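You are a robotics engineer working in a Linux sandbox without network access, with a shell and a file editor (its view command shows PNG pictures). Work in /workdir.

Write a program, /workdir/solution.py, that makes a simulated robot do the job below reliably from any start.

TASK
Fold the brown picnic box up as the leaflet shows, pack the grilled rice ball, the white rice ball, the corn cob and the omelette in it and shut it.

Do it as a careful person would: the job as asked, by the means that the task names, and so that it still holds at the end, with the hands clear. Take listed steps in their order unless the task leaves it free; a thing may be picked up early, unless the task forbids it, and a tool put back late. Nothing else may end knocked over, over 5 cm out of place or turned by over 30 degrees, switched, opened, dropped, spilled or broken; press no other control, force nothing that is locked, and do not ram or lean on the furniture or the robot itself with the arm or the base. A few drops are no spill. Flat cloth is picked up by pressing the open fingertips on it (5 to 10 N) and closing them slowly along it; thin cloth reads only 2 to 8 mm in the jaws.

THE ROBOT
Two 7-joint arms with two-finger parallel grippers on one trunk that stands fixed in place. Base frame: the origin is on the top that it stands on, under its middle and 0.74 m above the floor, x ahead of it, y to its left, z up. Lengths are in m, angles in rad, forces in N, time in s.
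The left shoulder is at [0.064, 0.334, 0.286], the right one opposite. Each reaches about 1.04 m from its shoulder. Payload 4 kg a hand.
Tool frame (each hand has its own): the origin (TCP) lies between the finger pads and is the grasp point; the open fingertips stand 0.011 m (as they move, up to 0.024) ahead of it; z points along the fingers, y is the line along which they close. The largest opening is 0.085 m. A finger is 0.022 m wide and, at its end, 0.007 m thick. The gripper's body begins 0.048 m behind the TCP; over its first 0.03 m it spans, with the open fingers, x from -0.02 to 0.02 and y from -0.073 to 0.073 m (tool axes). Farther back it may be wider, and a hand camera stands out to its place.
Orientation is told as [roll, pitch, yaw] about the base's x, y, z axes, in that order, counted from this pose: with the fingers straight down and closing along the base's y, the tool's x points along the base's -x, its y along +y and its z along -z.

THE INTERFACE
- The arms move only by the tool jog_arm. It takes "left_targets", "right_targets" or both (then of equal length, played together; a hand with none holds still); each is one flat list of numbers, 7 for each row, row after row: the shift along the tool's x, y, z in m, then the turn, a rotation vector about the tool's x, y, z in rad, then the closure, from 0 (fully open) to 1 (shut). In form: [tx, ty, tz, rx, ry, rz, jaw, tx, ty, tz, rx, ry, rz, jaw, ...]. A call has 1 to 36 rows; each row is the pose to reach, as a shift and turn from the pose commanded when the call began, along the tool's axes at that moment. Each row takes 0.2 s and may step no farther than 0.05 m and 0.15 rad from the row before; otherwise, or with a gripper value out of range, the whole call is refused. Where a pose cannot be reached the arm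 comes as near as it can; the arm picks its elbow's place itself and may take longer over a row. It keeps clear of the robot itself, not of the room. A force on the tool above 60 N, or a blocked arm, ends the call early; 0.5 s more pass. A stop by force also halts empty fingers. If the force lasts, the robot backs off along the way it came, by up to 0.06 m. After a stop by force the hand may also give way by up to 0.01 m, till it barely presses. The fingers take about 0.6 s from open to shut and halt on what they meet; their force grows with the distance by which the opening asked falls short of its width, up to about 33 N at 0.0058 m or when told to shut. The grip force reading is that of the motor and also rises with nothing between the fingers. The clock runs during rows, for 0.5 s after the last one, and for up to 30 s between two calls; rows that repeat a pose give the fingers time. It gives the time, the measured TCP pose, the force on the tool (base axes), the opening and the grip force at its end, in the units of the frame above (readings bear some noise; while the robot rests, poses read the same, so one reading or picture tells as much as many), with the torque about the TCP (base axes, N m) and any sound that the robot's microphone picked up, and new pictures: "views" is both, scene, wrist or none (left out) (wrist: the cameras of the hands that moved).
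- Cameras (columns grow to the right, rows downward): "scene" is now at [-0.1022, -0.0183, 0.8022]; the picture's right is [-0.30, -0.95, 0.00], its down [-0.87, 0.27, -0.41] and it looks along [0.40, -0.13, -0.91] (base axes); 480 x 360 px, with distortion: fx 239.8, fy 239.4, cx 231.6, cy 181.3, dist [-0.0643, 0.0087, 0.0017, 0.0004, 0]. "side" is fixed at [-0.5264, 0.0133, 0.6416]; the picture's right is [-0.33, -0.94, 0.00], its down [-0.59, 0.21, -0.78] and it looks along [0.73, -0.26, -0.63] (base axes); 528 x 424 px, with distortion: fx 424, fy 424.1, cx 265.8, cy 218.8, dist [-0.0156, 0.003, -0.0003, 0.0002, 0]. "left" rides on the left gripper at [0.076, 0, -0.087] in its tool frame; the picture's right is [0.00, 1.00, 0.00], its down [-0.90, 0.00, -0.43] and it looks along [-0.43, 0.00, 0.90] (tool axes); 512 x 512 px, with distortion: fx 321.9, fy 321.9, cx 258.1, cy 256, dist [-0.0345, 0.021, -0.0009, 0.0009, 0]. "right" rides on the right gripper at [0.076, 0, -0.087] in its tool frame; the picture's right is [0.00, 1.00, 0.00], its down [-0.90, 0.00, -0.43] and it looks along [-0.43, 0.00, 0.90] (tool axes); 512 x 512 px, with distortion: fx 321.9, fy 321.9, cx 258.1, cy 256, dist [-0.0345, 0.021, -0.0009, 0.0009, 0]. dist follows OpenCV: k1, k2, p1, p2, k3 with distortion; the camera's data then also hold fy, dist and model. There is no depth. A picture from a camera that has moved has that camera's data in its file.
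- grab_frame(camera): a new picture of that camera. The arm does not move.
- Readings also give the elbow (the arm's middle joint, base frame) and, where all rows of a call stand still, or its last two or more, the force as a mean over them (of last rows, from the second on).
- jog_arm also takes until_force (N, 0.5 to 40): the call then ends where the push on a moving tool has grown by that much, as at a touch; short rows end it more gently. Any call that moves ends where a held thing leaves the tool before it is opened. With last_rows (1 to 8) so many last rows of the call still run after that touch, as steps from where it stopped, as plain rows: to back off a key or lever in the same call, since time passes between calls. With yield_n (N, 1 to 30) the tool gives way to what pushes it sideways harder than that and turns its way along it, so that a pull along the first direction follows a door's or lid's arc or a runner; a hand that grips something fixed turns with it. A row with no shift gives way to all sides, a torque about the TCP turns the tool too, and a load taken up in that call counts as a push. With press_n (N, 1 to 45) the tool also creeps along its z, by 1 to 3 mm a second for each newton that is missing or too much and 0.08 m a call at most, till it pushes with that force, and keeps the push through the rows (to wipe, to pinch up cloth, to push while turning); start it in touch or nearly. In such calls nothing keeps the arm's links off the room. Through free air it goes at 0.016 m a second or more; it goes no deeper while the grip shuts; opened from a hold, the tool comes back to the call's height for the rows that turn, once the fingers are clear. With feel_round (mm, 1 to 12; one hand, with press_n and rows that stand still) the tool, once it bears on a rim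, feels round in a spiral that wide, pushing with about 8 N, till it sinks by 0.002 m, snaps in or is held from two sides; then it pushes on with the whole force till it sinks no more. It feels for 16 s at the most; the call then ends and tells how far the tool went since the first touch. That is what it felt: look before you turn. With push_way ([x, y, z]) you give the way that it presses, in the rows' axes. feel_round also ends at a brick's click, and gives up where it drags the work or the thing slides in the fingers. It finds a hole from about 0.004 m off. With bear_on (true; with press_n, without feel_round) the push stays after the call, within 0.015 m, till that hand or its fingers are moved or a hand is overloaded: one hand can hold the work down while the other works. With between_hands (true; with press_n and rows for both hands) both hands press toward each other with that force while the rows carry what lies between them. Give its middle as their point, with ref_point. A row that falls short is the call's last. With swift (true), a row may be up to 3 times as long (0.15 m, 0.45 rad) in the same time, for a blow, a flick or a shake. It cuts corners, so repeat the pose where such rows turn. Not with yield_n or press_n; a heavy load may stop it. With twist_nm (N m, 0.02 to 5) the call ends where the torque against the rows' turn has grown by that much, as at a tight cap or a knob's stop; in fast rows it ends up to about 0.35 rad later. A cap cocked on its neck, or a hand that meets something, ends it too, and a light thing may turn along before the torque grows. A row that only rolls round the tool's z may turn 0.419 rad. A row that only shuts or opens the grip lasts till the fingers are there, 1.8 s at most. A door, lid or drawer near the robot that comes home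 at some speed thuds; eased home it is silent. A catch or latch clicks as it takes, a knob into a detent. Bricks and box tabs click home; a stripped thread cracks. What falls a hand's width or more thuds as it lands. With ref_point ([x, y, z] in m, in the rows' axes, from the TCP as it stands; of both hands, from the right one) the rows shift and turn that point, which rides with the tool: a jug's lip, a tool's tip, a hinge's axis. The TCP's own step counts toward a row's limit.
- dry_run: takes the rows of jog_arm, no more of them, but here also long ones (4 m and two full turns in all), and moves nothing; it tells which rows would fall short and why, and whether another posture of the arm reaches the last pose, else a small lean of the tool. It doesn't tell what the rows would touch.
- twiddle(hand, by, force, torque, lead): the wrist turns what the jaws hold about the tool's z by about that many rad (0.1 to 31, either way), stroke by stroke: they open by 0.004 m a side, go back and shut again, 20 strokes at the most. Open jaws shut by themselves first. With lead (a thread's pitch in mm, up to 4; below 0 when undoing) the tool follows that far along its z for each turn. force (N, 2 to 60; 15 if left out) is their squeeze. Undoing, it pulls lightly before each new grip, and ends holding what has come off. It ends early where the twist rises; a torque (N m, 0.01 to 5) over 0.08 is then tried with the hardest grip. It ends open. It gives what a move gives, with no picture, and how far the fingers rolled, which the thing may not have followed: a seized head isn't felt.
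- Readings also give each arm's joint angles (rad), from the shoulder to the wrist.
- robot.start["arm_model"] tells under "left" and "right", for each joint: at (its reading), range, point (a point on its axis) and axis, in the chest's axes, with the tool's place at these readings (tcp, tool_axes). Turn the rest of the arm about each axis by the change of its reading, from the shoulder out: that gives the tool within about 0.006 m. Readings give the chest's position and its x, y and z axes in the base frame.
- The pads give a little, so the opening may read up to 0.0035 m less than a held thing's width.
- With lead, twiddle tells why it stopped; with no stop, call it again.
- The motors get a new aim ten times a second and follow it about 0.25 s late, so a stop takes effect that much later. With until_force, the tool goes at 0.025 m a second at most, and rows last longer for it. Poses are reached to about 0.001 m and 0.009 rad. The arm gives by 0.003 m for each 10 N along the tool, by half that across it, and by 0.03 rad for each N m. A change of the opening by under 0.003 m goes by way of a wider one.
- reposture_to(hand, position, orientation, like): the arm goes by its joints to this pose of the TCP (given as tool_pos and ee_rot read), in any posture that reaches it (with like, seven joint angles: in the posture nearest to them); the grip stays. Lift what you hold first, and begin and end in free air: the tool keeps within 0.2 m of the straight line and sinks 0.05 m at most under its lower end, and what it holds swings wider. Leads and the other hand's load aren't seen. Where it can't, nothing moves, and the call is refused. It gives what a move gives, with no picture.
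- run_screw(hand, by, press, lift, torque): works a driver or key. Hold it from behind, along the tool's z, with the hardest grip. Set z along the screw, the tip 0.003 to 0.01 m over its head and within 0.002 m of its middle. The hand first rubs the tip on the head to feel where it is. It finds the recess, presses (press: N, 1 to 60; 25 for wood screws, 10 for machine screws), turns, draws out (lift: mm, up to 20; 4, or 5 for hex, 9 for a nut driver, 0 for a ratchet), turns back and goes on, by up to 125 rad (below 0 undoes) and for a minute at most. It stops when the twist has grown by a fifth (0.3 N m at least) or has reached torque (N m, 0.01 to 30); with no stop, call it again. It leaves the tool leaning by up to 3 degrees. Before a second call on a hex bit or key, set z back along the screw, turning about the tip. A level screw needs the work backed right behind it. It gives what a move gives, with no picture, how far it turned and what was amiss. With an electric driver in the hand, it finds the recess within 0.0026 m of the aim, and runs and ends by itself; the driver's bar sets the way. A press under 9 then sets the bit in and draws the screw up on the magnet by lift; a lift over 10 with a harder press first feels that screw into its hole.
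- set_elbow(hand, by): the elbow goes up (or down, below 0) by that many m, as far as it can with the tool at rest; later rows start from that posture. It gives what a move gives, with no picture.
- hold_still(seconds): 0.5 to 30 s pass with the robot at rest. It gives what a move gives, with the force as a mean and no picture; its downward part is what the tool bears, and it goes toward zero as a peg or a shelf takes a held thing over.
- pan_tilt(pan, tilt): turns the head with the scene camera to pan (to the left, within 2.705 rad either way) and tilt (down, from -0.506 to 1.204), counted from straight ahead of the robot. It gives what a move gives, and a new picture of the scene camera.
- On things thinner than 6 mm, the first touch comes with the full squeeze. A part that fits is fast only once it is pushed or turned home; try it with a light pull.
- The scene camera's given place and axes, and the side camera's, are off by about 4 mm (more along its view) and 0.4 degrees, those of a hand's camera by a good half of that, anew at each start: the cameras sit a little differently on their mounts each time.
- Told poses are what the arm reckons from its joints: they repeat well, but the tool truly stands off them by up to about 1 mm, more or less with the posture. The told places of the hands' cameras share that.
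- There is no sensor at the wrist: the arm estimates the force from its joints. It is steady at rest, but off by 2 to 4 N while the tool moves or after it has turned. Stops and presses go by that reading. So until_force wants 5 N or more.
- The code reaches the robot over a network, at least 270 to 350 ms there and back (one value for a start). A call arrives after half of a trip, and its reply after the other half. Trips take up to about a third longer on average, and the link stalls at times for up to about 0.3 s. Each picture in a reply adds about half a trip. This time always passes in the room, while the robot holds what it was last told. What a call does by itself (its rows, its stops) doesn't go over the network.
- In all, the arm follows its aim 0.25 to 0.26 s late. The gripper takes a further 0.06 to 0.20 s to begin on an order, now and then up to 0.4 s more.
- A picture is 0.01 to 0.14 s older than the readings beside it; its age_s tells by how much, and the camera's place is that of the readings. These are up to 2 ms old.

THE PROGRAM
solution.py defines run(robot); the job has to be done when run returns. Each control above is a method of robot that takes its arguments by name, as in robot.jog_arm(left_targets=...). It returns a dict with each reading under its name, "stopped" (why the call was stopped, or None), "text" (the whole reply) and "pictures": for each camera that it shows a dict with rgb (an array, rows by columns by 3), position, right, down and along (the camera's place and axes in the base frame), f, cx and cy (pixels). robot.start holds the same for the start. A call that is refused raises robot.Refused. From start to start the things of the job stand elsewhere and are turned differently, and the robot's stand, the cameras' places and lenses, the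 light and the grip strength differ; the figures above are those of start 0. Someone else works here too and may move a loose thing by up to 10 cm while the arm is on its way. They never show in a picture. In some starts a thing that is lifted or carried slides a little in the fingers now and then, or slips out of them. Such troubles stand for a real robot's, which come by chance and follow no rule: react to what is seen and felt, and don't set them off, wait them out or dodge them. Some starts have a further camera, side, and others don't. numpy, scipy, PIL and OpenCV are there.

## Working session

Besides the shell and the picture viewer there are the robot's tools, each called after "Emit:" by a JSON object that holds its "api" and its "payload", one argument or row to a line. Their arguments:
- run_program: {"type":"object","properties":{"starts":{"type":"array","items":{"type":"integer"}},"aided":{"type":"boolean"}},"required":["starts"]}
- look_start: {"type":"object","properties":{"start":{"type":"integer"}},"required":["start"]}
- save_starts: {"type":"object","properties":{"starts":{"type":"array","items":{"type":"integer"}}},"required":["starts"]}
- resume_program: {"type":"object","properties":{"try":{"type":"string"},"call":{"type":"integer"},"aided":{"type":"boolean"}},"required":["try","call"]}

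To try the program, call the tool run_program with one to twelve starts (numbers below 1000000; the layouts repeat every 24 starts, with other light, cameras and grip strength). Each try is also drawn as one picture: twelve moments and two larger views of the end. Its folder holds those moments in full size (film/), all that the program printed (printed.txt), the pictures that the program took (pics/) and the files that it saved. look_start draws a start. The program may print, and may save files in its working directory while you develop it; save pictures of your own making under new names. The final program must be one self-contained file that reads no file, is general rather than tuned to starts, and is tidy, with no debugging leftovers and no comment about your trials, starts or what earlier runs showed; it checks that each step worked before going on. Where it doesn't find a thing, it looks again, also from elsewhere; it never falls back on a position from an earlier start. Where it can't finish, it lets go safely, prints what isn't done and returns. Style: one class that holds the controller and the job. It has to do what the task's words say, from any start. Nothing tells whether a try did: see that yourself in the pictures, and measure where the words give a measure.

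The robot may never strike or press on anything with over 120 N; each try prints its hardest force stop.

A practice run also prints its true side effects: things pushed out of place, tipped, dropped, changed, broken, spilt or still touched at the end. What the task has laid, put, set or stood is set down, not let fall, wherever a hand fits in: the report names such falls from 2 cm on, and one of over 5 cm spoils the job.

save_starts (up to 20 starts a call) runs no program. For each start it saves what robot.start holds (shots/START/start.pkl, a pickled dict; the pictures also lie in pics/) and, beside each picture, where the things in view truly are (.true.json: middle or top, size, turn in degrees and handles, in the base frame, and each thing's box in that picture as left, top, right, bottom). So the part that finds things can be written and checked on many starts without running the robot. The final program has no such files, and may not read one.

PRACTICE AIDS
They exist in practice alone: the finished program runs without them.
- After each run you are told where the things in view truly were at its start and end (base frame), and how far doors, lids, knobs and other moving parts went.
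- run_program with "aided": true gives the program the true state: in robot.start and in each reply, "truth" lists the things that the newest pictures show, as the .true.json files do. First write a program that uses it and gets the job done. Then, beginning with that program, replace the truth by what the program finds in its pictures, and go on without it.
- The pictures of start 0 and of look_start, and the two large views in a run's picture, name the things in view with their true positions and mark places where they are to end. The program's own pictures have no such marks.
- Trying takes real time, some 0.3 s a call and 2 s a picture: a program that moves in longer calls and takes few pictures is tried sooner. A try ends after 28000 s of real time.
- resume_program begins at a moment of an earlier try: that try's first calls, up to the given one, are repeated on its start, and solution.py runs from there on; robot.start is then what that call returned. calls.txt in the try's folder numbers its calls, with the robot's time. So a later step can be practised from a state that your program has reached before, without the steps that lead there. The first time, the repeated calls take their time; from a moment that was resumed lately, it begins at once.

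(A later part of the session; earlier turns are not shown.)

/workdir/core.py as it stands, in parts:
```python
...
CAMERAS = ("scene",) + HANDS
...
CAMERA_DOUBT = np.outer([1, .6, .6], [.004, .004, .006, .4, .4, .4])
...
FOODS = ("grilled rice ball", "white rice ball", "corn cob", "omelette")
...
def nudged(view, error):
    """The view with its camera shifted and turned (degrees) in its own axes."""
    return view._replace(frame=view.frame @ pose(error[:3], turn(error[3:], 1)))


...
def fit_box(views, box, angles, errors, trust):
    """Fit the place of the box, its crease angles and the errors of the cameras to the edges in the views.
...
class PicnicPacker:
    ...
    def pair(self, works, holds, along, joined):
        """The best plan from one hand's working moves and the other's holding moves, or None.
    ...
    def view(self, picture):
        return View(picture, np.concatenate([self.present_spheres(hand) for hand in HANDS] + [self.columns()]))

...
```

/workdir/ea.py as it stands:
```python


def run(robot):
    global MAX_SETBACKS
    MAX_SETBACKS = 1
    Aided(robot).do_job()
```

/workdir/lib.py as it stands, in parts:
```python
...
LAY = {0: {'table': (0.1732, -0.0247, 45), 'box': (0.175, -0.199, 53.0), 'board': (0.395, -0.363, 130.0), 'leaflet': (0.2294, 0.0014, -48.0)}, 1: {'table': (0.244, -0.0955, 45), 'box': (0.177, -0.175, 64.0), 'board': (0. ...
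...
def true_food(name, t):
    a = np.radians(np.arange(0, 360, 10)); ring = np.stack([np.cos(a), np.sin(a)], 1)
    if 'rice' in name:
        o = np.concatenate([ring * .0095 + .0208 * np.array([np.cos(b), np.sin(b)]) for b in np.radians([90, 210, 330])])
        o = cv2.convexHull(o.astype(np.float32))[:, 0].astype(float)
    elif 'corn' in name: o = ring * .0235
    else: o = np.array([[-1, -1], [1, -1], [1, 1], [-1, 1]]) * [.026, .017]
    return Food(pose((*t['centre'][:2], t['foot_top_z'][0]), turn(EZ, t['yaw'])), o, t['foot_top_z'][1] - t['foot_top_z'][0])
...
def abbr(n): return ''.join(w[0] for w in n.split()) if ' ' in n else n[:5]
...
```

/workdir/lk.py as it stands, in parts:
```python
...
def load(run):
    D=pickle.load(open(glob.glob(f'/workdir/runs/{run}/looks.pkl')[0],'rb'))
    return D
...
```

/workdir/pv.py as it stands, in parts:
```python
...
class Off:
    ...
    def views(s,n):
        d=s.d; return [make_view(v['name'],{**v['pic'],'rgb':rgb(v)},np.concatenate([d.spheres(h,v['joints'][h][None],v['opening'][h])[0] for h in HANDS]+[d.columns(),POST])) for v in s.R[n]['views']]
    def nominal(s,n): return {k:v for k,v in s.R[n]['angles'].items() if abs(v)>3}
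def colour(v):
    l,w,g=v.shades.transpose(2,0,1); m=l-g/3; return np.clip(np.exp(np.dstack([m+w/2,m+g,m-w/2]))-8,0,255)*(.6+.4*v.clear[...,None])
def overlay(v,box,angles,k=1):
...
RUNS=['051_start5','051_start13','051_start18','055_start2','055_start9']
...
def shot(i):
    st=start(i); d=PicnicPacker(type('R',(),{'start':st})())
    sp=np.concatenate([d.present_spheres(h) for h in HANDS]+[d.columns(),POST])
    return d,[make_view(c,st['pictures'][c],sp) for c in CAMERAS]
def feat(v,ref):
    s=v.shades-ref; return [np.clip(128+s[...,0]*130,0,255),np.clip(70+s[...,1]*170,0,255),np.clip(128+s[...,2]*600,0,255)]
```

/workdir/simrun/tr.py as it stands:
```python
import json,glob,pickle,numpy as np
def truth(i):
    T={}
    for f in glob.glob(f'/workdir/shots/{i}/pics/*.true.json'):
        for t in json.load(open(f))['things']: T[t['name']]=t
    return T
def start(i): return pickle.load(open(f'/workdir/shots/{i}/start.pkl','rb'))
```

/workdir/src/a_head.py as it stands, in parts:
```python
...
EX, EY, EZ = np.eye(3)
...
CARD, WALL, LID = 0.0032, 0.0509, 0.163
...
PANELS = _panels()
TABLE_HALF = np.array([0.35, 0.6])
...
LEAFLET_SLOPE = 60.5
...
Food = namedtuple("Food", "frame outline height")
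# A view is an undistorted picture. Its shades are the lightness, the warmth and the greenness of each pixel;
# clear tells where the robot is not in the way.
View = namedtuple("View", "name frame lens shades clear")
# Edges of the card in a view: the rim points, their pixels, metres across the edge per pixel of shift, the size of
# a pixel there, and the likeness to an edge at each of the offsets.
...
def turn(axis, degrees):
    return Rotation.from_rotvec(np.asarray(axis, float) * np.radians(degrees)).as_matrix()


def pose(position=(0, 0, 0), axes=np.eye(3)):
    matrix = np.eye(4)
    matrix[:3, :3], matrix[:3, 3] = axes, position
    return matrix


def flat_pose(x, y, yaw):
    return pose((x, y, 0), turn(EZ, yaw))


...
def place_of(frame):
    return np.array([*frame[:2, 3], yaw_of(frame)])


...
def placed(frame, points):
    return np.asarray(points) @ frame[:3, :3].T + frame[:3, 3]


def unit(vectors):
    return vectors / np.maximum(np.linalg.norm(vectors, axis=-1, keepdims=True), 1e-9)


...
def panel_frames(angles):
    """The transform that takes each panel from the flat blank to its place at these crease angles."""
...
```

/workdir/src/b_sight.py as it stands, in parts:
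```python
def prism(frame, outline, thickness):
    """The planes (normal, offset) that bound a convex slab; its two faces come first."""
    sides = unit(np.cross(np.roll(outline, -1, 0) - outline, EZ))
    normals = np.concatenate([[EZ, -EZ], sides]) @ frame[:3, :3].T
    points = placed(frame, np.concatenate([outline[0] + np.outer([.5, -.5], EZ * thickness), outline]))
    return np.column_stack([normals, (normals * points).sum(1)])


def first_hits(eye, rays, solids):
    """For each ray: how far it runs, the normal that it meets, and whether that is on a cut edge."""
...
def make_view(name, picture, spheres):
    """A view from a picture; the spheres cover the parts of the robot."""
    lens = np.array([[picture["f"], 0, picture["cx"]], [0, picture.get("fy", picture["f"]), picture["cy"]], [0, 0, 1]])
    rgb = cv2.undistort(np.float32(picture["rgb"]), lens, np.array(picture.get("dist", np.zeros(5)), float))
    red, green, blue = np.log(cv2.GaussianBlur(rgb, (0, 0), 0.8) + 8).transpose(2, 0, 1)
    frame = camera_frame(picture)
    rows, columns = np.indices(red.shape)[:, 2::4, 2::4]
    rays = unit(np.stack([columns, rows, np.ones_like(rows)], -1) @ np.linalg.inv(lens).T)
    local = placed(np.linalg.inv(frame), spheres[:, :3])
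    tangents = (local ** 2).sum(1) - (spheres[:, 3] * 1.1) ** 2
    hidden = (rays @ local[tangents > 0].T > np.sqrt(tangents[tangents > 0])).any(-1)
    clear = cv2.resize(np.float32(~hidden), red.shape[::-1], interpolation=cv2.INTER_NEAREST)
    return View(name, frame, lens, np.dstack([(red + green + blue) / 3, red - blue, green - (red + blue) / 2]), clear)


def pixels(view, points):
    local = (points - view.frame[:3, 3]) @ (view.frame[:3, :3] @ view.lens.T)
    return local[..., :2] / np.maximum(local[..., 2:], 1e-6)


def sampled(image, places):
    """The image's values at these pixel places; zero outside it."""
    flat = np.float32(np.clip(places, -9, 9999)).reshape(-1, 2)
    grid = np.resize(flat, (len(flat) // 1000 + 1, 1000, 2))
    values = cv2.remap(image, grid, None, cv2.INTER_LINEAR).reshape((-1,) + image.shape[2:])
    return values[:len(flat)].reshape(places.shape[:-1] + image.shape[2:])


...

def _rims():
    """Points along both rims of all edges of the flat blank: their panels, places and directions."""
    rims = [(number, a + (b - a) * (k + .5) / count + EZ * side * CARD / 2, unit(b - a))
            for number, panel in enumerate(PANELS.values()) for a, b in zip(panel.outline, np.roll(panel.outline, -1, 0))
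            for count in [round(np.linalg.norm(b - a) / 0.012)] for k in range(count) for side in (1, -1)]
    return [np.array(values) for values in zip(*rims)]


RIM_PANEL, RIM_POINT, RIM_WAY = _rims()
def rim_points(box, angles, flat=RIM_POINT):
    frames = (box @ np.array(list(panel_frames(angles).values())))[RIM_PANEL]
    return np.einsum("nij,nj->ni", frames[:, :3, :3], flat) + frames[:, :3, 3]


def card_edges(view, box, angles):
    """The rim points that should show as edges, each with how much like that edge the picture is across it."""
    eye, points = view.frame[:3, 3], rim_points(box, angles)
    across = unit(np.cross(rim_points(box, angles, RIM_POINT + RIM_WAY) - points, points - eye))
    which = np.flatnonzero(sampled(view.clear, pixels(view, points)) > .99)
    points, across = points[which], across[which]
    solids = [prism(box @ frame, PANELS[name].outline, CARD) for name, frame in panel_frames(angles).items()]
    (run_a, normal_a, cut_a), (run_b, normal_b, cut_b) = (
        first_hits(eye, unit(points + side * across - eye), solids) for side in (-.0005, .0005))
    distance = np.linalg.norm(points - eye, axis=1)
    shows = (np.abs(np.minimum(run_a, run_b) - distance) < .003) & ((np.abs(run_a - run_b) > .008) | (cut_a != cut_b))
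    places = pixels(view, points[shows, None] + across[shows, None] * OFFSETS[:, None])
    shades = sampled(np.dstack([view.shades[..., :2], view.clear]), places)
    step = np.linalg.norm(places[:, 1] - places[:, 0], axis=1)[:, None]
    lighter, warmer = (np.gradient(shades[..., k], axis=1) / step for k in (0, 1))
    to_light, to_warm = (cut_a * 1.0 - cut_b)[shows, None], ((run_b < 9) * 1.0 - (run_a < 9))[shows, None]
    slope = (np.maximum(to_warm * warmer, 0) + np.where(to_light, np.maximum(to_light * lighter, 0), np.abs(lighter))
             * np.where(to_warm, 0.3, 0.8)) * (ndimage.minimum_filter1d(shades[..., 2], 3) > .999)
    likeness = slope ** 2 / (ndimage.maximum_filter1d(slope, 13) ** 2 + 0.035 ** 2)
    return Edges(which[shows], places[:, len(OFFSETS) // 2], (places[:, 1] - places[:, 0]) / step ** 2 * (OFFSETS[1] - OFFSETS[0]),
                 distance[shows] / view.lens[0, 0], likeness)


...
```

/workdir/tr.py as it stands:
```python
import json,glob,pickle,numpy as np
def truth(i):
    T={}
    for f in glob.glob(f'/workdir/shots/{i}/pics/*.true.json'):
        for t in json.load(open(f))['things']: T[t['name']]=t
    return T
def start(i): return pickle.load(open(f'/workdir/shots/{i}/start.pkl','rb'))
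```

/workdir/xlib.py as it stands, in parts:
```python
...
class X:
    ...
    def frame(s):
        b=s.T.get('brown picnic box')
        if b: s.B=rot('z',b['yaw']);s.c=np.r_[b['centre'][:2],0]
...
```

View /workdir/v/a.png

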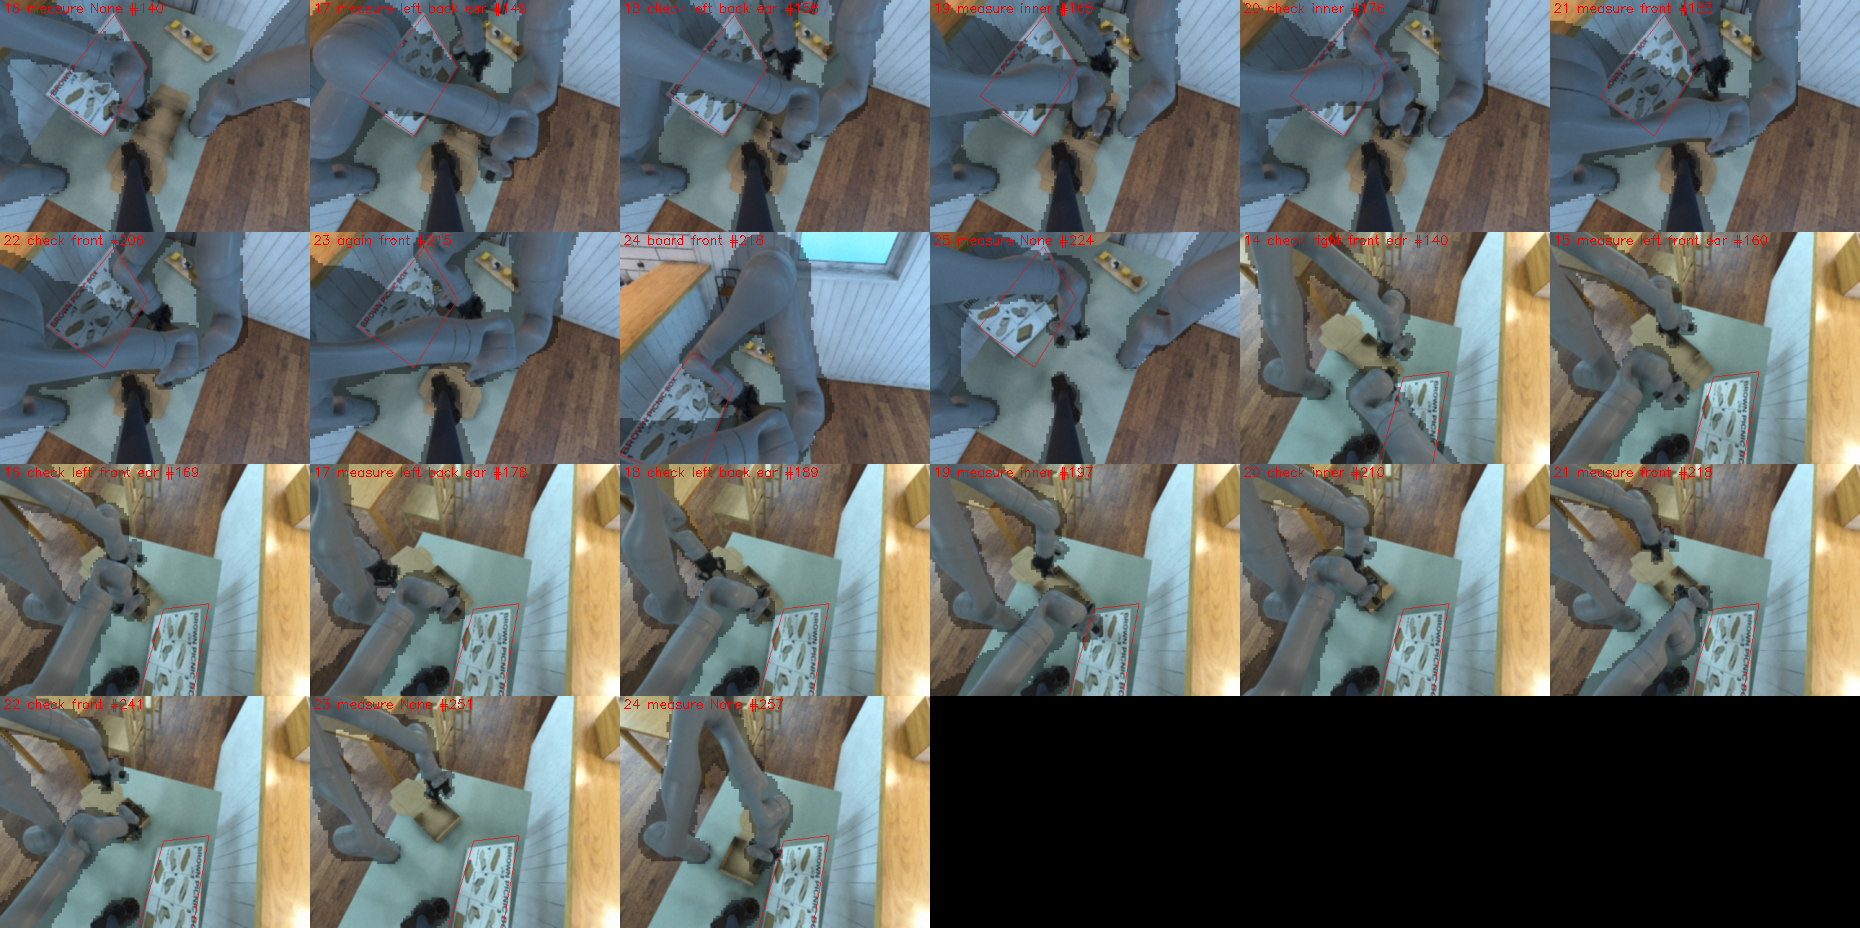

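```bash
cd /workdir && export OMP_NUM_THREADS=1 OPENBLAS_NUM_THREADS=1
python3 - <<'E'
import re
p='src/a_head.py'; s=open(p).read()
s=s.replace('''# A view is an undistorted picture. Its shades are the lightness, the warmth and the greenness of each pixel;
# clear tells where the robot is not in the way.
View = namedtuple("View", "name frame lens shades clear")
''','''# A view is an undistorted picture. Its shades are the lightness, the warmth and the greenness of each pixel,
# and whether the sight is clear there.
View = namedtuple("View", "name frame lens shades")
# A pattern has pairs of points on a thing and beside it, the cues that weigh the difference of their shades,
# and how far the thing goes down from each pair.
Pattern = namedtuple("Pattern", "pairs cues depths")
# Where a pattern was found, how well its visible pairs agree with the views (up to 1), and what share is visible.
Find = namedtuple("Find", "frame match share")
''')
open(p,'w').write(s)
p='src/b_sight.py'; s=open(p).read()
s=s.replace("green - (red + blue) / 2]), clear)","green - (red + blue) / 2, clear]))")
s=s.replace("sampled(view.clear, pixels(view, points)) > .99","sampled(view.shades, pixels(view, points))[:, 3] > .99")
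s=s.replace("shades = sampled(np.dstack([view.shades[..., :2], view.clear]), places)","shades = sampled(view.shades, places)").replace("minimum_filter1d(shades[..., 2], 3)","minimum_filter1d(shades[..., 3], 3)")
s=s.replace('''def _rims():''','''def masked(view, shapes):
    """The view with these convex shapes, each given by its corners, left out."""
    mask = np.zeros(view.shades.shape[:2], np.uint8)
    for corners in shapes:
        ahead = corners[(corners - view.frame[:3, 3]) @ view.frame[:3, 2] > 0.02]
        if len(ahead) > 2:
            cv2.fillConvexPoly(mask, cv2.convexHull(np.int32(pixels(view, ahead).round())), 1)
    return view._replace(shades=np.dstack([view.shades[..., :3], view.shades[..., 3] * (1 - mask)]))


def outline_pattern(outline, cue, reaches, count, depth=0.0):
    """Pairs that straddle a level, anticlockwise outline by each of the reaches."""
    ring = np.concatenate([outline, outline[:1]])
    run = np.concatenate([[0], np.cumsum(np.linalg.norm(np.diff(ring, axis=0), axis=1))])
    behind, ahead = (np.stack([np.interp((np.arange(count) + share) / count, run / run[-1], values) for values in ring.T], 1)
                     for share in (0.4, 0.6))
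    out = unit(np.cross(ahead - behind, EZ)) * np.resize(reaches, (count, 1))
    return Pattern((behind + ahead)[:, None] / 2 + np.stack([-out, out], 1), np.tile(cue, (count, 1)), np.full(count, depth))


def joined_patterns(*patterns):
    return Pattern(*map(np.concatenate, zip(*patterns)))


def rounded(corners, radius, z=0.0):
    """The outline that keeps this far from a convex polygon."""
    ways = np.array([turn(EZ, degrees)[:, 0] for degrees in range(5, 360, 10)])
    corners = np.insert(np.array(corners, float), 2, z, axis=1)
    return corners[(ways @ corners.T).argmax(1)] + ways * radius


def _patterns():
    square = np.array([[-1, -1], [1, -1], [1, 1], [-1, 1]])
    triangle = np.array([turn(EZ, degrees)[:2, 0] for degrees in (90, 210, 330)])
    shapes = {"grilled rice ball": rounded(triangle * .0173, .012, .026), "white rice ball": rounded(triangle * .0173, .012, .026),
              "corn cob": rounded([[0, 0]], .0235, .027), "omelette": rounded(square * [.021, .012], .005, .022)}
    cues = {"grilled rice ball": (-.8, 2.5, -6), "white rice ball": (.5, -3, -22), "corn cob": (0, 1, 4), "omelette": (0, .5, 5)}
    patterns = {name: outline_pattern(shape - EZ * .003, cues[name], (.002, .005, .002, .009), 72, shape[0, 2] - .006)
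                for name, shape in shapes.items()}
    for name, mark in (("white rice ball", outline_pattern(rounded(square * [.013, .011] - [0, .011], 0, .026), (-1.5, 0, 0), (.003, .007), 24)),
                       ("corn cob", outline_pattern(rounded([[0, 0]], .016, .027), (0, -1, -6), (.004,), 24)),
                       ("omelette", outline_pattern(shapes["omelette"], (0, 0, 6), (.015,), 36))):
        patterns[name] = joined_patterns(patterns[name], mark)
    sheet = outline_pattern(rounded((square + [0, 1]) * [.21, .1485], 0), (2.5, -2, -15), (.004, .012, .004, .03), 120)
    patterns.update(table=outline_pattern(rounded(square * TABLE_HALF, 0), (0, -1, 22), (.005, .02, .05), 150),
                    leaflet=sheet._replace(pairs=sheet.pairs @ turn(EX, LEAFLET_SLOPE).T),
                    board=outline_pattern(rounded(square * [.05, .16], 0, .012), (0, 4, 0), (.003, .008, .02), 90, .012))
    return shapes, patterns


SHAPES, PATTERNS = _patterns()


def contrasts(view, pattern, frames):
    """How well the view bears out each pair of the pattern in each frame (-1 to 1), and whether it shows that pair."""
    axes, origins = np.float32(frames[:, :3, :3]), np.float32(frames[:, None, :3, 3] - view.frame[:3, 3])
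    points = (np.float32(pattern.pairs).reshape(-1, 3) @ np.swapaxes(axes, 1, 2) + origins).reshape(len(frames), -1, 2, 3)
    if pattern.depths.any():
        near = np.einsum("npk,npk->np", points[:, :, 0] - points[:, :, 1], points[:, :, 0]) > 0
        points[..., 2] -= (near * pattern.depths)[..., None]
    local = points.reshape(-1, 3) @ np.float32(view.frame[:3, :3] @ view.lens.T)
    shades = sampled(view.shades, local[:, :2] / np.maximum(local[:, 2:], 1e-6)).reshape(len(frames), -1, 2, 4)
    shown = shades[:, :, 0, 3] * shades[:, :, 1, 3] > .99
    return np.tanh(np.einsum("npk,pk->np", shades[:, :, 0, :3] - shades[:, :, 1, :3], np.float32(pattern.cues))) * shown, shown


def search(views, pattern, guess, span, step):
    """Find a pattern within the span (x, y, yaw) of a guessed frame, on a lattice of this step and then more finely."""
    def judged(places):
        frames = np.tile(np.eye(4), (len(places), 1, 1))
        frames[:, :3, :3], frames[:, :2, 3] = turn(places[:, 2:] * EZ, 1), places[:, :2]
        agreed, shown = np.sum([contrasts(view, pattern, guess @ frames) for view in views], 0)
        return np.stack([(agreed / np.maximum(shown, 1)).mean(1), (shown > 0).mean(1)], 1)

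    counts = np.int32(np.round(np.divide(span, step)))
    places = (np.indices(2 * counts + 1).reshape(3, -1).T - counts) * step
    around = (np.indices((3, 3, 3)).reshape(3, -1).T - 1) * step * np.sign(span)
    for level, keep in enumerate((40, 20, 10, 5, 3, 1), 1):
        scores = np.concatenate([judged(part) for part in np.array_split(places, len(places) // 500 + 1)])
        best = np.argsort(-scores[:, 0])[:keep]
        place, (score, share) = places[best[0]], scores[best[0]]
        places = np.unique((places[best, None] + around / 2 ** level).reshape(-1, 3), axis=0)
    return Find(guess @ flat_pose(*place), score / max(share, 1e-9), share)


def box_pattern(eye, box, angles):
    """Pairs that straddle the outline which the box shows to this eye."""
    eye, points = placed(np.linalg.inv(box), eye), rim_points(np.eye(4), angles)[::2]
    across = unit(np.cross(rim_points(np.eye(4), angles, RIM_POINT + RIM_WAY)[::2] - points, points - eye))
    across *= np.resize([.005, .012, .025], (len(points), 1))
    solids = [prism(frame, PANELS[name].outline, CARD) for name, frame in panel_frames(angles).items()]
    sign = np.subtract(*(first_hits(eye, unit(points + side * across - eye), solids)[0] // 9 for side in (1, -1)))
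    pairs = (points[:, None] + (across * sign[:, None])[:, None] * [[-1], [1]])[sign != 0]
    return Pattern(pairs, np.tile((0, 4, 12), (len(pairs), 1)), np.zeros(len(pairs)))


def _rims():''')
open(p,'w').write(s)
p='pv.py'; s=open(p).read()
s=s.replace("l,w,g=v.shades.transpose(2,0,1)","l,w,g,c=v.shades.transpose(2,0,1)").replace("v.clear[...,None]","c[...,None]").replace("s=v.shades-ref","s=v.shades[...,:3]-ref")
s+='''
def draw(v,items,k=1):
    im=cv2.resize(colour(v).astype(np.uint8),None,fx=k,fy=k,interpolation=cv2.INTER_CUBIC)
    for pat,fr in items:
        c,sh=contrasts(v,pat,fr[None])
        for p,m,s in zip(pixels(v,placed(fr,pat.pairs.mean(1))),c[0],sh[0]):
            if s: cv2.circle(im,tuple((((p+.5)*k-.5)*16).round().astype(int).tolist()),24,(int(255*min(1,1-m)),int(255*max(m,0)),0),-1,cv2.LINE_AA,4)
    return im
def miss(a,b,sym=360):
    e=place_of(np.linalg.inv(b)@a); return np.array([e[0]*1000,e[1]*1000,(e[2]+sym/2)%sym-sym/2]).round(1)
def true_leaflet(t): return flat_pose(*t['centre'][:2],t['yaw'])@pose((0,-.0965,0))
'''
open(p,'w').write(s)
E
./mk ea.py; cat lay.py | head -30; cat > t9.py <<'E'
from pv import *
ims=[];lab=[]
def one(tag,vs,i,T):
    L=LAY[i%24]; t=time.time()
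    tb=search(vs,PATTERNS['table'],np.eye(4),(.64,.64,90),(.04,.04,5)); t1=time.time()
    lf=search(vs,PATTERNS['leaflet'],tb.frame,(.3,.5,180),(.025,.025,9)); t2=time.time()
    vs2=[masked(v,[placed(lf.frame,PATTERNS['leaflet'].pairs.mean(1))]) for v in vs]
    bp=box_pattern(EZ,np.eye(4),{}); bx=search(vs2,bp,tb.frame,(.35,.6,180),(.025,.025,7.5)); t3=time.time()
    vs2=[masked(v,[placed(bx.frame,p.outline) for p in PANELS.values()]) for v in vs2]
    bd=search(vs2,PATTERNS['board'],tb.frame,(.35,.6,90),(.02,.02,10)); t4=time.time()
    print(tag,*[f"{n} {miss(f.frame,true_leaflet(T[n]) if n=='leaflet' and n in T else flat_pose(*L[n]),s)} {f.match:.2f} {f.share:.2f} |" for n,f,s in(('table',tb,180),('leaflet',lf,360),('box',bx,360),('board',bd,180))],np.diff([t,t1,t2,t3,t4]).round(1),flush=True)
    ims.append(draw(vs[0],[(PATTERNS['table'],tb.frame),(PATTERNS['leaflet'],lf.frame),(bp,bx.frame),(PATTERNS['board'],bd.frame)])); lab.append(tag)
np.set_printoptions(precision=0)
for run in RUNS+['055_start5']:
    o=Off(run); one(run,[v for v in o.views(0) if v.name=='scene'],o.i,o.R[0]['T'])
for i in eval(sys.argv[1]): one(i,shot(i)[1][:1],i,truth(i))
sheet(ims,6,310,lab)
E
python3 t9.py "range(24,40)"; cat /tmp/simall.txt
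```

```text
from tr import *
O={3:(0,0,0),7:(0,0,0),10:(0,0,0),11:(0,0,0),16:(0,0,0),0:(.15,.35,-45),2:(.15,.35,-45),8:(.15,.35,-45),6:(.25,.35,180),17:(0,.3,0),14:(0,.3,0),9:(.25,.05,-135)}
for i in (1,12,19,22,15,20,23):O[i]=(.15,.45,-45)
for i in (4,5,13,18,21):O[i]=(.15,.6,-45)
L={}
for i in range(24):
    T=truth(i)
    if i<16:T={**truth(i+24),**T}
    x,y,a=O[i];r=np.radians(a);R=np.array([[np.cos(r),np.sin(r)],[-np.sin(r),np.cos(r)]])
    d={'table':(*(R@(np.array([.255,.21])-[x,y])).round(4).tolist(),-a)}
    for k,n in(('box','brown picnic box'),('board','pale serving board')):d[k]=(*T[n]['centre'][:2],T[n]['yaw'])
    l=T.get('leaflet') or {'centre':(R@(np.array([.45,.22])-[x,y])).tolist(),'yaw':-90-a};r=np.radians(l['yaw'])
    d['leaflet']=(round(float(l['centre'][0]+.095*np.sin(r)),4),round(float(l['centre'][1]-.095*np.cos(r)),4),l['yaw'])
    L[i]=d
open('lay.txt','w').write(repr(L))
from mont import *
from cam import *
ims=[]
for i in (4,5,13,18,21,15,20,23):
    p=start(i)['pictures']['scene'];im=p['rgb'][:,:,::-1].copy();x,y,a=L[i]['table'];r=np.radians(a);R=np.array([[np.cos(r),np.sin(r),0],[-np.sin(r),np.cos(r),0]])
    C=np.array([[-.35,-.6],[.35,-.6],[.35,.6],[-.35,.6],[-.35,-.6]])@R+[x,y,0]
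    for A,B in zip(C,C[1:]):
        for u in project(p,np.linspace(A,B,30)):cv2.circle(im,(int(u[0]),int(u[1])),1,(0,0,255),-1)
    ims.append(im[:,:360])
cv2.imwrite('v/a.png',mont(ims,4))
051_start5 table [ 6. 55.  0.] 0.67 0.65 | leaflet [-4.  4. -0.] 0.63 0.97 | box [2. 7. 0.] 0.81 0.70 | board [-6. -1.  1.] 0.66 0.92 | [3. 2. 5. 2.]
051_start13 table [ 3. 49. -1.] 0.67 0.68 | leaflet [-7.  3. -2.] 0.50 0.90 | box [ 3.  2. -0.] 0.75 0.78 | board [1. 7. 0.] 0.71 0.99 | [3. 2. 5. 2.]
051_start18 table [ 6. 54.  0.] 0.74 0.60 | leaflet [-4.  6. -2.] 0.57 0.72 | box [ 2.  4. -0.] 0.83 0.71 | board [-3. -8.  0.] 0.71 1.00 | [4. 3. 6. 2.]
055_start2 table [1. 2. 0.] 0.63 0.79 | leaflet [ 4.  4. -0.] 0.54 0.92 | box [ 5. -0.  1.] 0.78 0.79 | board [10.  0. -0.] 0.72 1.00 | [4. 3. 8. 3.]
055_start9 table [2. 3. 0.] 0.82 0.93 | leaflet [ 55. -10.   8.] 0.58 1.00 | box [-7. -1.  0.] 0.78 0.82 | board [ 7. -1.  1.] 0.72 0.96 | [4. 3. 8. 2.]
055_start5 table [ 6. 57.  0.] 0.66 0.65 | leaflet [-5.  4. -1.] 0.63 0.97 | box [4. 7. 1.] 0.79 0.71 | board [-6.  0. -0.] 0.66 0.92 | [4. 3. 7. 2.]
24 table [ 7. -1. -0.] 0.64 0.49 | leaflet [ 8.  5. -0.] 0.72 1.00 | box [ 3. -5.  0.] 0.76 0.68 | board [-4. -2.  0.] 0.68 0.80 | [1. 1. 1. 1.]
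25 table [13.  0.  0.] 0.56 0.48 | leaflet [-7. 14. -2.] 0.52 0.97 | box [6. 0. 1.] 0.84 0.76 | board [ 5. 14.  0.] 0.68 0.93 | [1. 1. 1. 0.]
26 table [ 6.  4. -1.] 0.54 0.37 | leaflet [ 2.  6. -0.] 0.81 0.62 | box [ 8. -1.  0.] 0.84 0.71 | board [ 9.  4. -1.] 0.75 0.90 | [1. 1. 2. 1.]
27 table [ 8. -1. -0.] 0.68 0.74 | leaflet [2. 6. 2.] 0.54 0.93 | box [ 7.  0. -0.] 0.58 0.58 | board [ 4.  4. -0.] 0.79 1.00 | [1. 1. 1. 1.]
28 table [ 6. 44.  0.] 0.68 0.38 | leaflet [ 6.  2. -1.] 0.67 0.84 | box [ 2. -6. -0.] 0.83 0.71 | board [-7. -2.  1.] 0.74 0.59 | [1. 1. 1. 0.]
29 table [ 3. 65. -0.] 0.70 0.38 | leaflet [-4.  3. -2.] 0.69 0.82 | box [ 2.  4. -0.] 0.81 0.69 | board [-0. -1. -0.] 0.67 0.92 | [1. 1. 2. 1.]
30 table [ -6. -11.   0.] 0.82 0.63 | leaflet [22. -9.  6.] 0.64 0.70 | box [-10.  -9.  -1.] 0.85 0.79 | board [-128. -263.   20.] 0.34 1.00 | [1. 1. 2. 1.]
31 table [-5. -5. -0.] 0.68 0.58 | leaflet [ 2. -6.  2.] 0.59 0.62 | box [-6. -1.  1.] 0.56 0.55 | board [-6.  4. -0.] 0.73 0.87 | [1. 1. 2. 1.]
32 table [6. 5. 0.] 0.59 0.39 | leaflet [-7.  5. -2.] 0.56 0.93 | box [-3.  6. -1.] 0.82 0.73 | board [2. 0. 0.] 0.71 0.97 | [1. 0. 1. 1.]
33 table [ 6.  2. -0.] 0.87 0.59 | leaflet [57. -4.  8.] 0.79 0.57 | box [5. 0. 1.] 0.78 0.81 | board [ 1.  3. -0.] 0.76 0.90 | [1. 1. 1. 0.]
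34 table [  0. -14.  -1.] 0.66 0.43 | leaflet [-0.  2. -0.] 0.58 0.87 | box [ 1. -1.  1.] 0.74 0.64 | board [-0. -4. -0.] 0.78 1.00 | [1. 0. 1. 1.]
35 table [5. 9. 1.] 0.65 0.67 | leaflet [-7. -1.  0.] 0.49 0.85 | box [1. 6. 1.] 0.82 0.65 | board [-7.  5.  1.] 0.76 1.00 | [1. 1. 1. 1.]
36 table [  6. -11.  -0.] 0.54 0.47 | leaflet [ 8.  7. -1.] 0.66 0.76 | box [ 8. -9.  0.] 0.80 0.83 | board [12.  7. -1.] 0.68 0.68 | [1. 1. 1. 0.]
37 table [ 8. 13.  0.] 0.66 0.43 | leaflet [ 8.  9. -2.] 0.61 0.80 | box [  1. -16.   0.] 0.81 0.76 | board [20. 18.  0.] 0.65 0.96 | [1. 1. 1. 1.]
38 table [10. -6.  0.] 0.60 0.62 | leaflet [-1. 14. -1.] 0.61 1.00 | box [11. -2.  0.] 0.66 0.77 | board [-260.  316.   44.] 0.24 0.87 | [1. 1. 1. 0.]
39 table [10. -2.  0.] 0.64 0.41 | leaflet [ 3.  8. -1.] 0.65 0.79 | box [ 6. -3.  0.] 0.84 0.73 | board [-6. -7. -0.] 0.69 0.99 | [1. 1. 1. 0.]
0 > ls:l1.2 > rs:l1.2 lbe:l0.1 lfe:r0.1 rbe:r0.7 rfe:r1.1 inne:r0.8 fron:r0.5 > flap:l0.6 lw:l0.9 > rw:r1.1 back:l0.6 wrb:r1.5 > grb:r0.6 omel:r0.8 > cc:r0.4 > lid:l1.1 | calls 387 t 229
1 rs:l1.2 > ls:l1.9 lbe:l0.6 rfe:l0.9 lfe:r1.3 > rbe:l0.2 inne:r0.5 fron:r0.6 > flap:l0.6 rw:r1.3 > lw:l1.1 > back:l0.3 cc:r0.3 grb:r0.3 wrb:r0.3 omel:r0.3 lid:r1.0 | calls 237 t 56
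```

```bash
cd /workdir && export OMP_NUM_THREADS=1 OPENBLAS_NUM_THREADS=1 && cat > t10.py <<'E'
from pv import *
ims=[];lab=[]; np.set_printoptions(precision=0)
SYM=dict(zip(FOODS,(120,360,.001,180)))
for run in sys.argv[1:]:
    o=Off(run); err=np.zeros((3,6)); trust=np.diag(CAMERA_DOUBT.ravel()**-2.)
    for n,r in enumerate(o.R):
        if r['box'] is not None and r['what'] not in('survey','food','board'):
            f=fit_box(o.views(n),r['box'],o.nominal(n),err,trust); err,trust=f.errors,f.trust
        if r['what'] in('board','food','packed'):
            vs=[nudged(v,err[CAMERAS.index(v.name)]) for v in o.views(n) if v.name!='scene']; line=[]; items=[]; t=time.time()
            if not vs: continue
            for name in FOODS:
                if name not in r['T']: continue
                tf=true_food(name,r['T'][name]).frame; g=pose((*true_food(r['step'] or name,r['T'].get(r['step'],r['T'][name])).frame[:2,3],tf[2,3]))
                f=search(vs,PATTERNS[name],g,(.12,.12,SYM[name]//2),(.008,.008,20)); line.append(f"{abbr(name)} {miss(f.frame,tf,SYM[name])} {f.match:.2f} {f.share:.2f} |"); items.append((PATTERNS[name],f.frame))
            print(n,r['what'][:4],abbr(r['step'] or '-'),*line,round(time.time()-t,1)); ims.append(draw(vs[-1],items)); lab.append(n)
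sheet(ims[:18],6,310,lab)
E
python3 t10.py 055_start2 055_start9 055_start5
```

```text
2 boar - grb [ 2. -6.  0.] 0.88 1.00 | wrb [ 0. -3. -2.] 0.76 1.00 | cc [ 2. -1. -0.] 0.87 1.00 | omele [ 1. -1. -1.] 0.86 1.00 | 0.4
43 food grb grb [ 1. -4.  1.] 0.75 1.00 | wrb [  29. -122. -143.] 0.37 0.97 | cc [-0.  0. -0.] 0.90 1.00 | omele [ -22. -157.   58.] 0.52 1.00 | 0.6
44 pack grb grb [ 2. -3.  1.] 0.50 1.00 | wrb [-711.  429.  106.] 0.30 1.00 | cc [-608.  610.   -0.] 0.17 1.00 | omele [-551.  507.   82.] 0.15 0.98 | 0.7
45 food cc grb [ 262. -782.  -58.] 0.38 1.00 | wrb [-1. -4. -2.] 0.78 1.00 | cc [ 0.  0. -0.] 0.91 1.00 | omele [ -22. -164.  -74.] 0.50 1.00 | 0.6
46 pack cc grb [-87. -72.   3.] 0.48 1.00 | wrb [-620.  416.   43.] 0.34 1.00 | cc [ 2. -0.  0.] 0.90 1.00 | omele [-488.  435.  -81.] 0.51 1.00 | 0.4
47 food wrb grb [ 286. -752.   51.] 0.33 1.00 | wrb [-1. -2. -2.] 0.78 1.00 | cc [ 524. -387.    0.] 0.35 1.00 | omele [-1.  0.  1.] 0.90 1.00 | 0.4
48 pack wrb grb [-79. -72.   4.] 0.65 1.00 | wrb [-1. -5.  4.] 0.85 1.00 | cc [-1. -2.  0.] 0.81 0.35 | omele [-504.  430.  -11.] 0.44 0.56 | 0.4
49 food omele grb [ 314. -694.   50.] 0.37 1.00 | wrb [-604. -338. -112.] 0.28 1.00 | cc [ 524. -388.    0.] 0.36 1.00 | omele [-0. -0.  0.] 0.90 1.00 | 0.4
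50 pack omele grb [ 3. -6.  4.] 0.46 1.00 | wrb [-3. -5. -1.] 0.85 1.00 | cc [-0. -1.  0.] 0.85 0.72 | omele [2. 0. 1.] 0.89 1.00 | 0.4
2 boar - grb [ 0. -5.  1.] 0.87 1.00 | wrb [ 0. -6.  3.] 0.81 1.00 | cc [ 0. -1.  0.] 0.84 1.00 | omele [ 0. -1. -0.] 0.85 1.00 | 0.4
33 food grb grb [-2. -2.  2.] 0.92 1.00 | wrb [  32. -120. -141.] 0.32 1.00 | cc [-2.  1.  0.] 0.86 1.00 | omele [ -13. -162.   54.] 0.47 0.99 | 0.7
34 pack grb grb [ 98. -49.  -3.] 0.50 1.00 | wrb [-446.  -53.  -50.] 0.27 1.00 | cc [-483.   65.    0.] 0.23 1.00 | omele [-483.  -47.  -69.] 0.17 1.00 | 1.5
35 food cc grb [452. -18.  54.] 0.34 1.00 | wrb [-3. -6.  2.] 0.82 1.00 | cc [-2.  0.  0.] 0.87 1.00 | omele [ -22. -163.   84.] 0.49 1.00 | 0.7
38 food cc grb [ 462. -124.    6.] 0.36 1.00 | wrb [-3. -4.  2.] 0.75 0.66 | cc [-2. -0. -0.] 0.89 1.00 | omele [ -22. -216.  -33.] 0.49 1.00 | 0.7
39 pack cc grb [101. -47. -13.] 0.57 0.97 | wrb [-446.  -58.  -49.] 0.39 1.00 | cc [-2. -0. -0.] 0.88 1.00 | omele [-423.  -60.   89.] 0.52 1.00 | 1.0
40 food wrb grb [496. 145. -55.] 0.34 1.00 | wrb [-3. -4. -2.] 0.72 1.00 | cc [400. 139.  -0.] 0.33 1.00 | omele [-1.  1.  1.] 0.90 1.00 | 0.5
41 pack wrb grb [ -9. 212.  -8.] 0.47 0.96 | wrb [-1. -1.  5.] 0.82 1.00 | cc [-3.  2. -0.] 0.87 0.78 | omele [-427.  -53.   51.] 0.53 0.79 | 1.1
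44 food omele grb [390. 320. -47.] 0.39 1.00 | wrb [ 442. -210.  -34.] 0.29 1.00 | cc [359. 314.  -0.] 0.41 1.00 | omele [-2.  1.  0.] 0.90 1.00 | 0.6
45 pack omele grb [ 54. 105.  38.] 0.37 1.00 | wrb [-0. -2. -1.] 0.83 0.76 | cc [-1. -0. -0.] 0.84 1.00 | omele [-1.  1.  0.] 0.89 1.00 | 0.9
2 boar - grb [ 1. -6. -2.] 0.79 0.75 | wrb [ 0. -5.  3.] 0.82 1.00 | cc [ 0. -1. -0.] 0.86 1.00 | omele [0. 0. 2.] 0.86 1.00 | 0.5
34 food cc grb [ 2. -5.  4.] 0.84 1.00 | wrb [-1. -3.  2.] 0.82 0.97 | cc [-0.  1. -0.] 0.88 1.00 | omele [ -12. -160.   68.] 0.52 1.00 | 0.6
35 pack cc grb [-234.  156.  -51.] 0.48 1.00 | wrb [-255. -196. -108.] 0.41 1.00 | cc [-0.  1.  0.] 0.87 1.00 | omele [-258. -185.  -90.] 0.50 1.00 | 1.0
36 food grb grb [ 1. -5. -1.] 0.89 1.00 | wrb [ -55. -190. -101.] 0.29 0.98 | cc [230. -80.   0.] 0.21 1.00 | omele [-115. -145.   61.] 0.19 0.79 | 0.6
37 pack grb grb [ -8. -45.  37.] 0.46 1.00 | wrb [-184. -188. -122.] 0.40 1.00 | cc [-1.  0.  0.] 0.88 0.71 | omele [-257. -180.  -47.] 0.56 0.78 | 0.9
38 food wrb grb [107.  22.  19.] 0.45 1.00 | wrb [ 1. -4.  3.] 0.82 1.00 | cc [285. 153.   0.] 0.34 1.00 | omele [0. 0. 1.] 0.91 1.00 | 0.7
39 pack wrb grb [104.  25.   5.] 0.48 1.00 | wrb [ 1. -6. -2.] 0.77 1.00 | cc [-0. -1.  0.] 0.77 0.98 | omele [-259. -184.   73.] 0.57 0.94 | 1.3
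40 food omele grb [318.  54.  26.] 0.36 1.00 | wrb [ 75. 246.  28.] 0.32 1.00 | cc [281. 159.   0.] 0.37 1.00 | omele [ 1. -0.  0.] 0.89 1.00 | 0.5
41 pack omele grb [ 1. -8.  5.] 0.48 1.00 | wrb [ 1. -6.  3.] 0.81 1.00 | cc [-0. -2.  0.] 0.74 0.79 | omele [-0. -0.  0.] 0.85 1.00 | 1.0
```

```bash
cd /workdir && export OMP_NUM_THREADS=1 OPENBLAS_NUM_THREADS=1 && cat > t11.py <<'E'
from pv import *
out=[]
for run in ['055_start2','055_start9','055_start5']:
    o=Off(run); err=np.zeros((3,6)); trust=np.diag(CAMERA_DOUBT.ravel()**-2.)
    for n,r in enumerate(o.R):
        if r['box'] is not None and r['what'] not in('survey','food','board'):
            f=fit_box(o.views(n),r['box'],o.nominal(n),err,trust); err,trust=f.errors,f.trust
        if r['what'] in('board','food','packed'): out.append((run,n,err))
pickle.dump(out,open('v/errs.pkl','wb'))
E
python3 t11.py; cat > t12.py <<'E'
from pv import *
O={}; ims=[]; np.set_printoptions(precision=2)
for run,n,err in pickle.load(open('v/errs.pkl','rb')):
    o=O.setdefault(run,None) or Off(run); O[run]=o; r=o.R[n]
    for name in FOODS[:2]:
        if name not in r['T'] or r['step'] not in(None,name): continue
        f=true_food(name,r['T'][name])
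        for v in o.views(n):
            if v.name=='scene': continue
            v=nudged(v,err[CAMERAS.index(v.name)])
            if contrasts(v,PATTERNS[name],f.frame[None])[1].mean()<.7: continue
            g=np.stack(np.meshgrid(np.linspace(-.045,.045,270),np.linspace(.045,-.045,270),f.height),-1)[:,:,0]
            im=sampled(np.float32(colour(v)),pixels(v,placed(f.frame,g))).astype(np.uint8).copy()
            eye=placed(np.linalg.inv(f.frame),v.frame[:3,3])
            for z,c in((.023,(255,0,0)),(.003,(0,0,255))):
                P=SHAPES[name]*[1,1,0]+[0,-.0045,z]; P=eye+(P-eye)*((f.height-eye[2])/(z-eye[2]))
                cv2.polylines(im,[np.int32((P[:,:2]*[1,-1]+.045)*2990)],True,c,1)
            ims.append(im)
            s=sampled(v.shades,pixels(v,placed(f.frame@pose((0,-.0045,0)),PATTERNS[name].pairs[3:72:4]))); d=(s[:,0]-s[:,1])[:,:3]; print(abbr(name),r['what'],np.median(d,0),d.std(0))
sheet(ims,6,270)
E
python3 t12.py
```

```text
grb board [-0.39  0.46  0.01] [0.28 0.2  0.02]
wrb board [ 0.11 -0.28 -0.03] [0.32 0.08 0.02]
grb food [-0.41  0.39  0.02] [0.15 0.13 0.02]
grb packed [0.04 0.32 0.01] [0.4  0.08 0.02]
wrb food [ 0.1  -0.29 -0.03] [0.45 0.06 0.02]
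wrb packed [ 1.12 -0.42 -0.04] [0.56 0.07 0.03]
grb board [-0.5   0.47  0.02] [0.13 0.1  0.01]
wrb board [ 0.15 -0.27 -0.03] [0.31 0.06 0.01]
grb food [-0.53  0.53  0.02] [0.16 0.18 0.01]
grb packed [0.14 0.38 0.02] [0.37 0.12 0.02]
wrb food [ 0.08 -0.26 -0.03] [0.48 0.09 0.02]
wrb packed [ 0.71 -0.36 -0.05] [0.68 0.1  0.03]
grb board [-0.41  0.42  0.01] [0.21 0.19 0.02]
wrb board [ 0.18 -0.31 -0.03] [0.31 0.05 0.02]
grb food [-0.46  0.42  0.  ] [0.21 0.18 0.02]
grb packed [0.14 0.27 0.  ] [0.47 0.11 0.02]
wrb food [ 0.14 -0.29 -0.03] [0.41 0.06 0.02]
wrb packed [ 0.91 -0.4  -0.04] [0.31 0.06 0.04]
```

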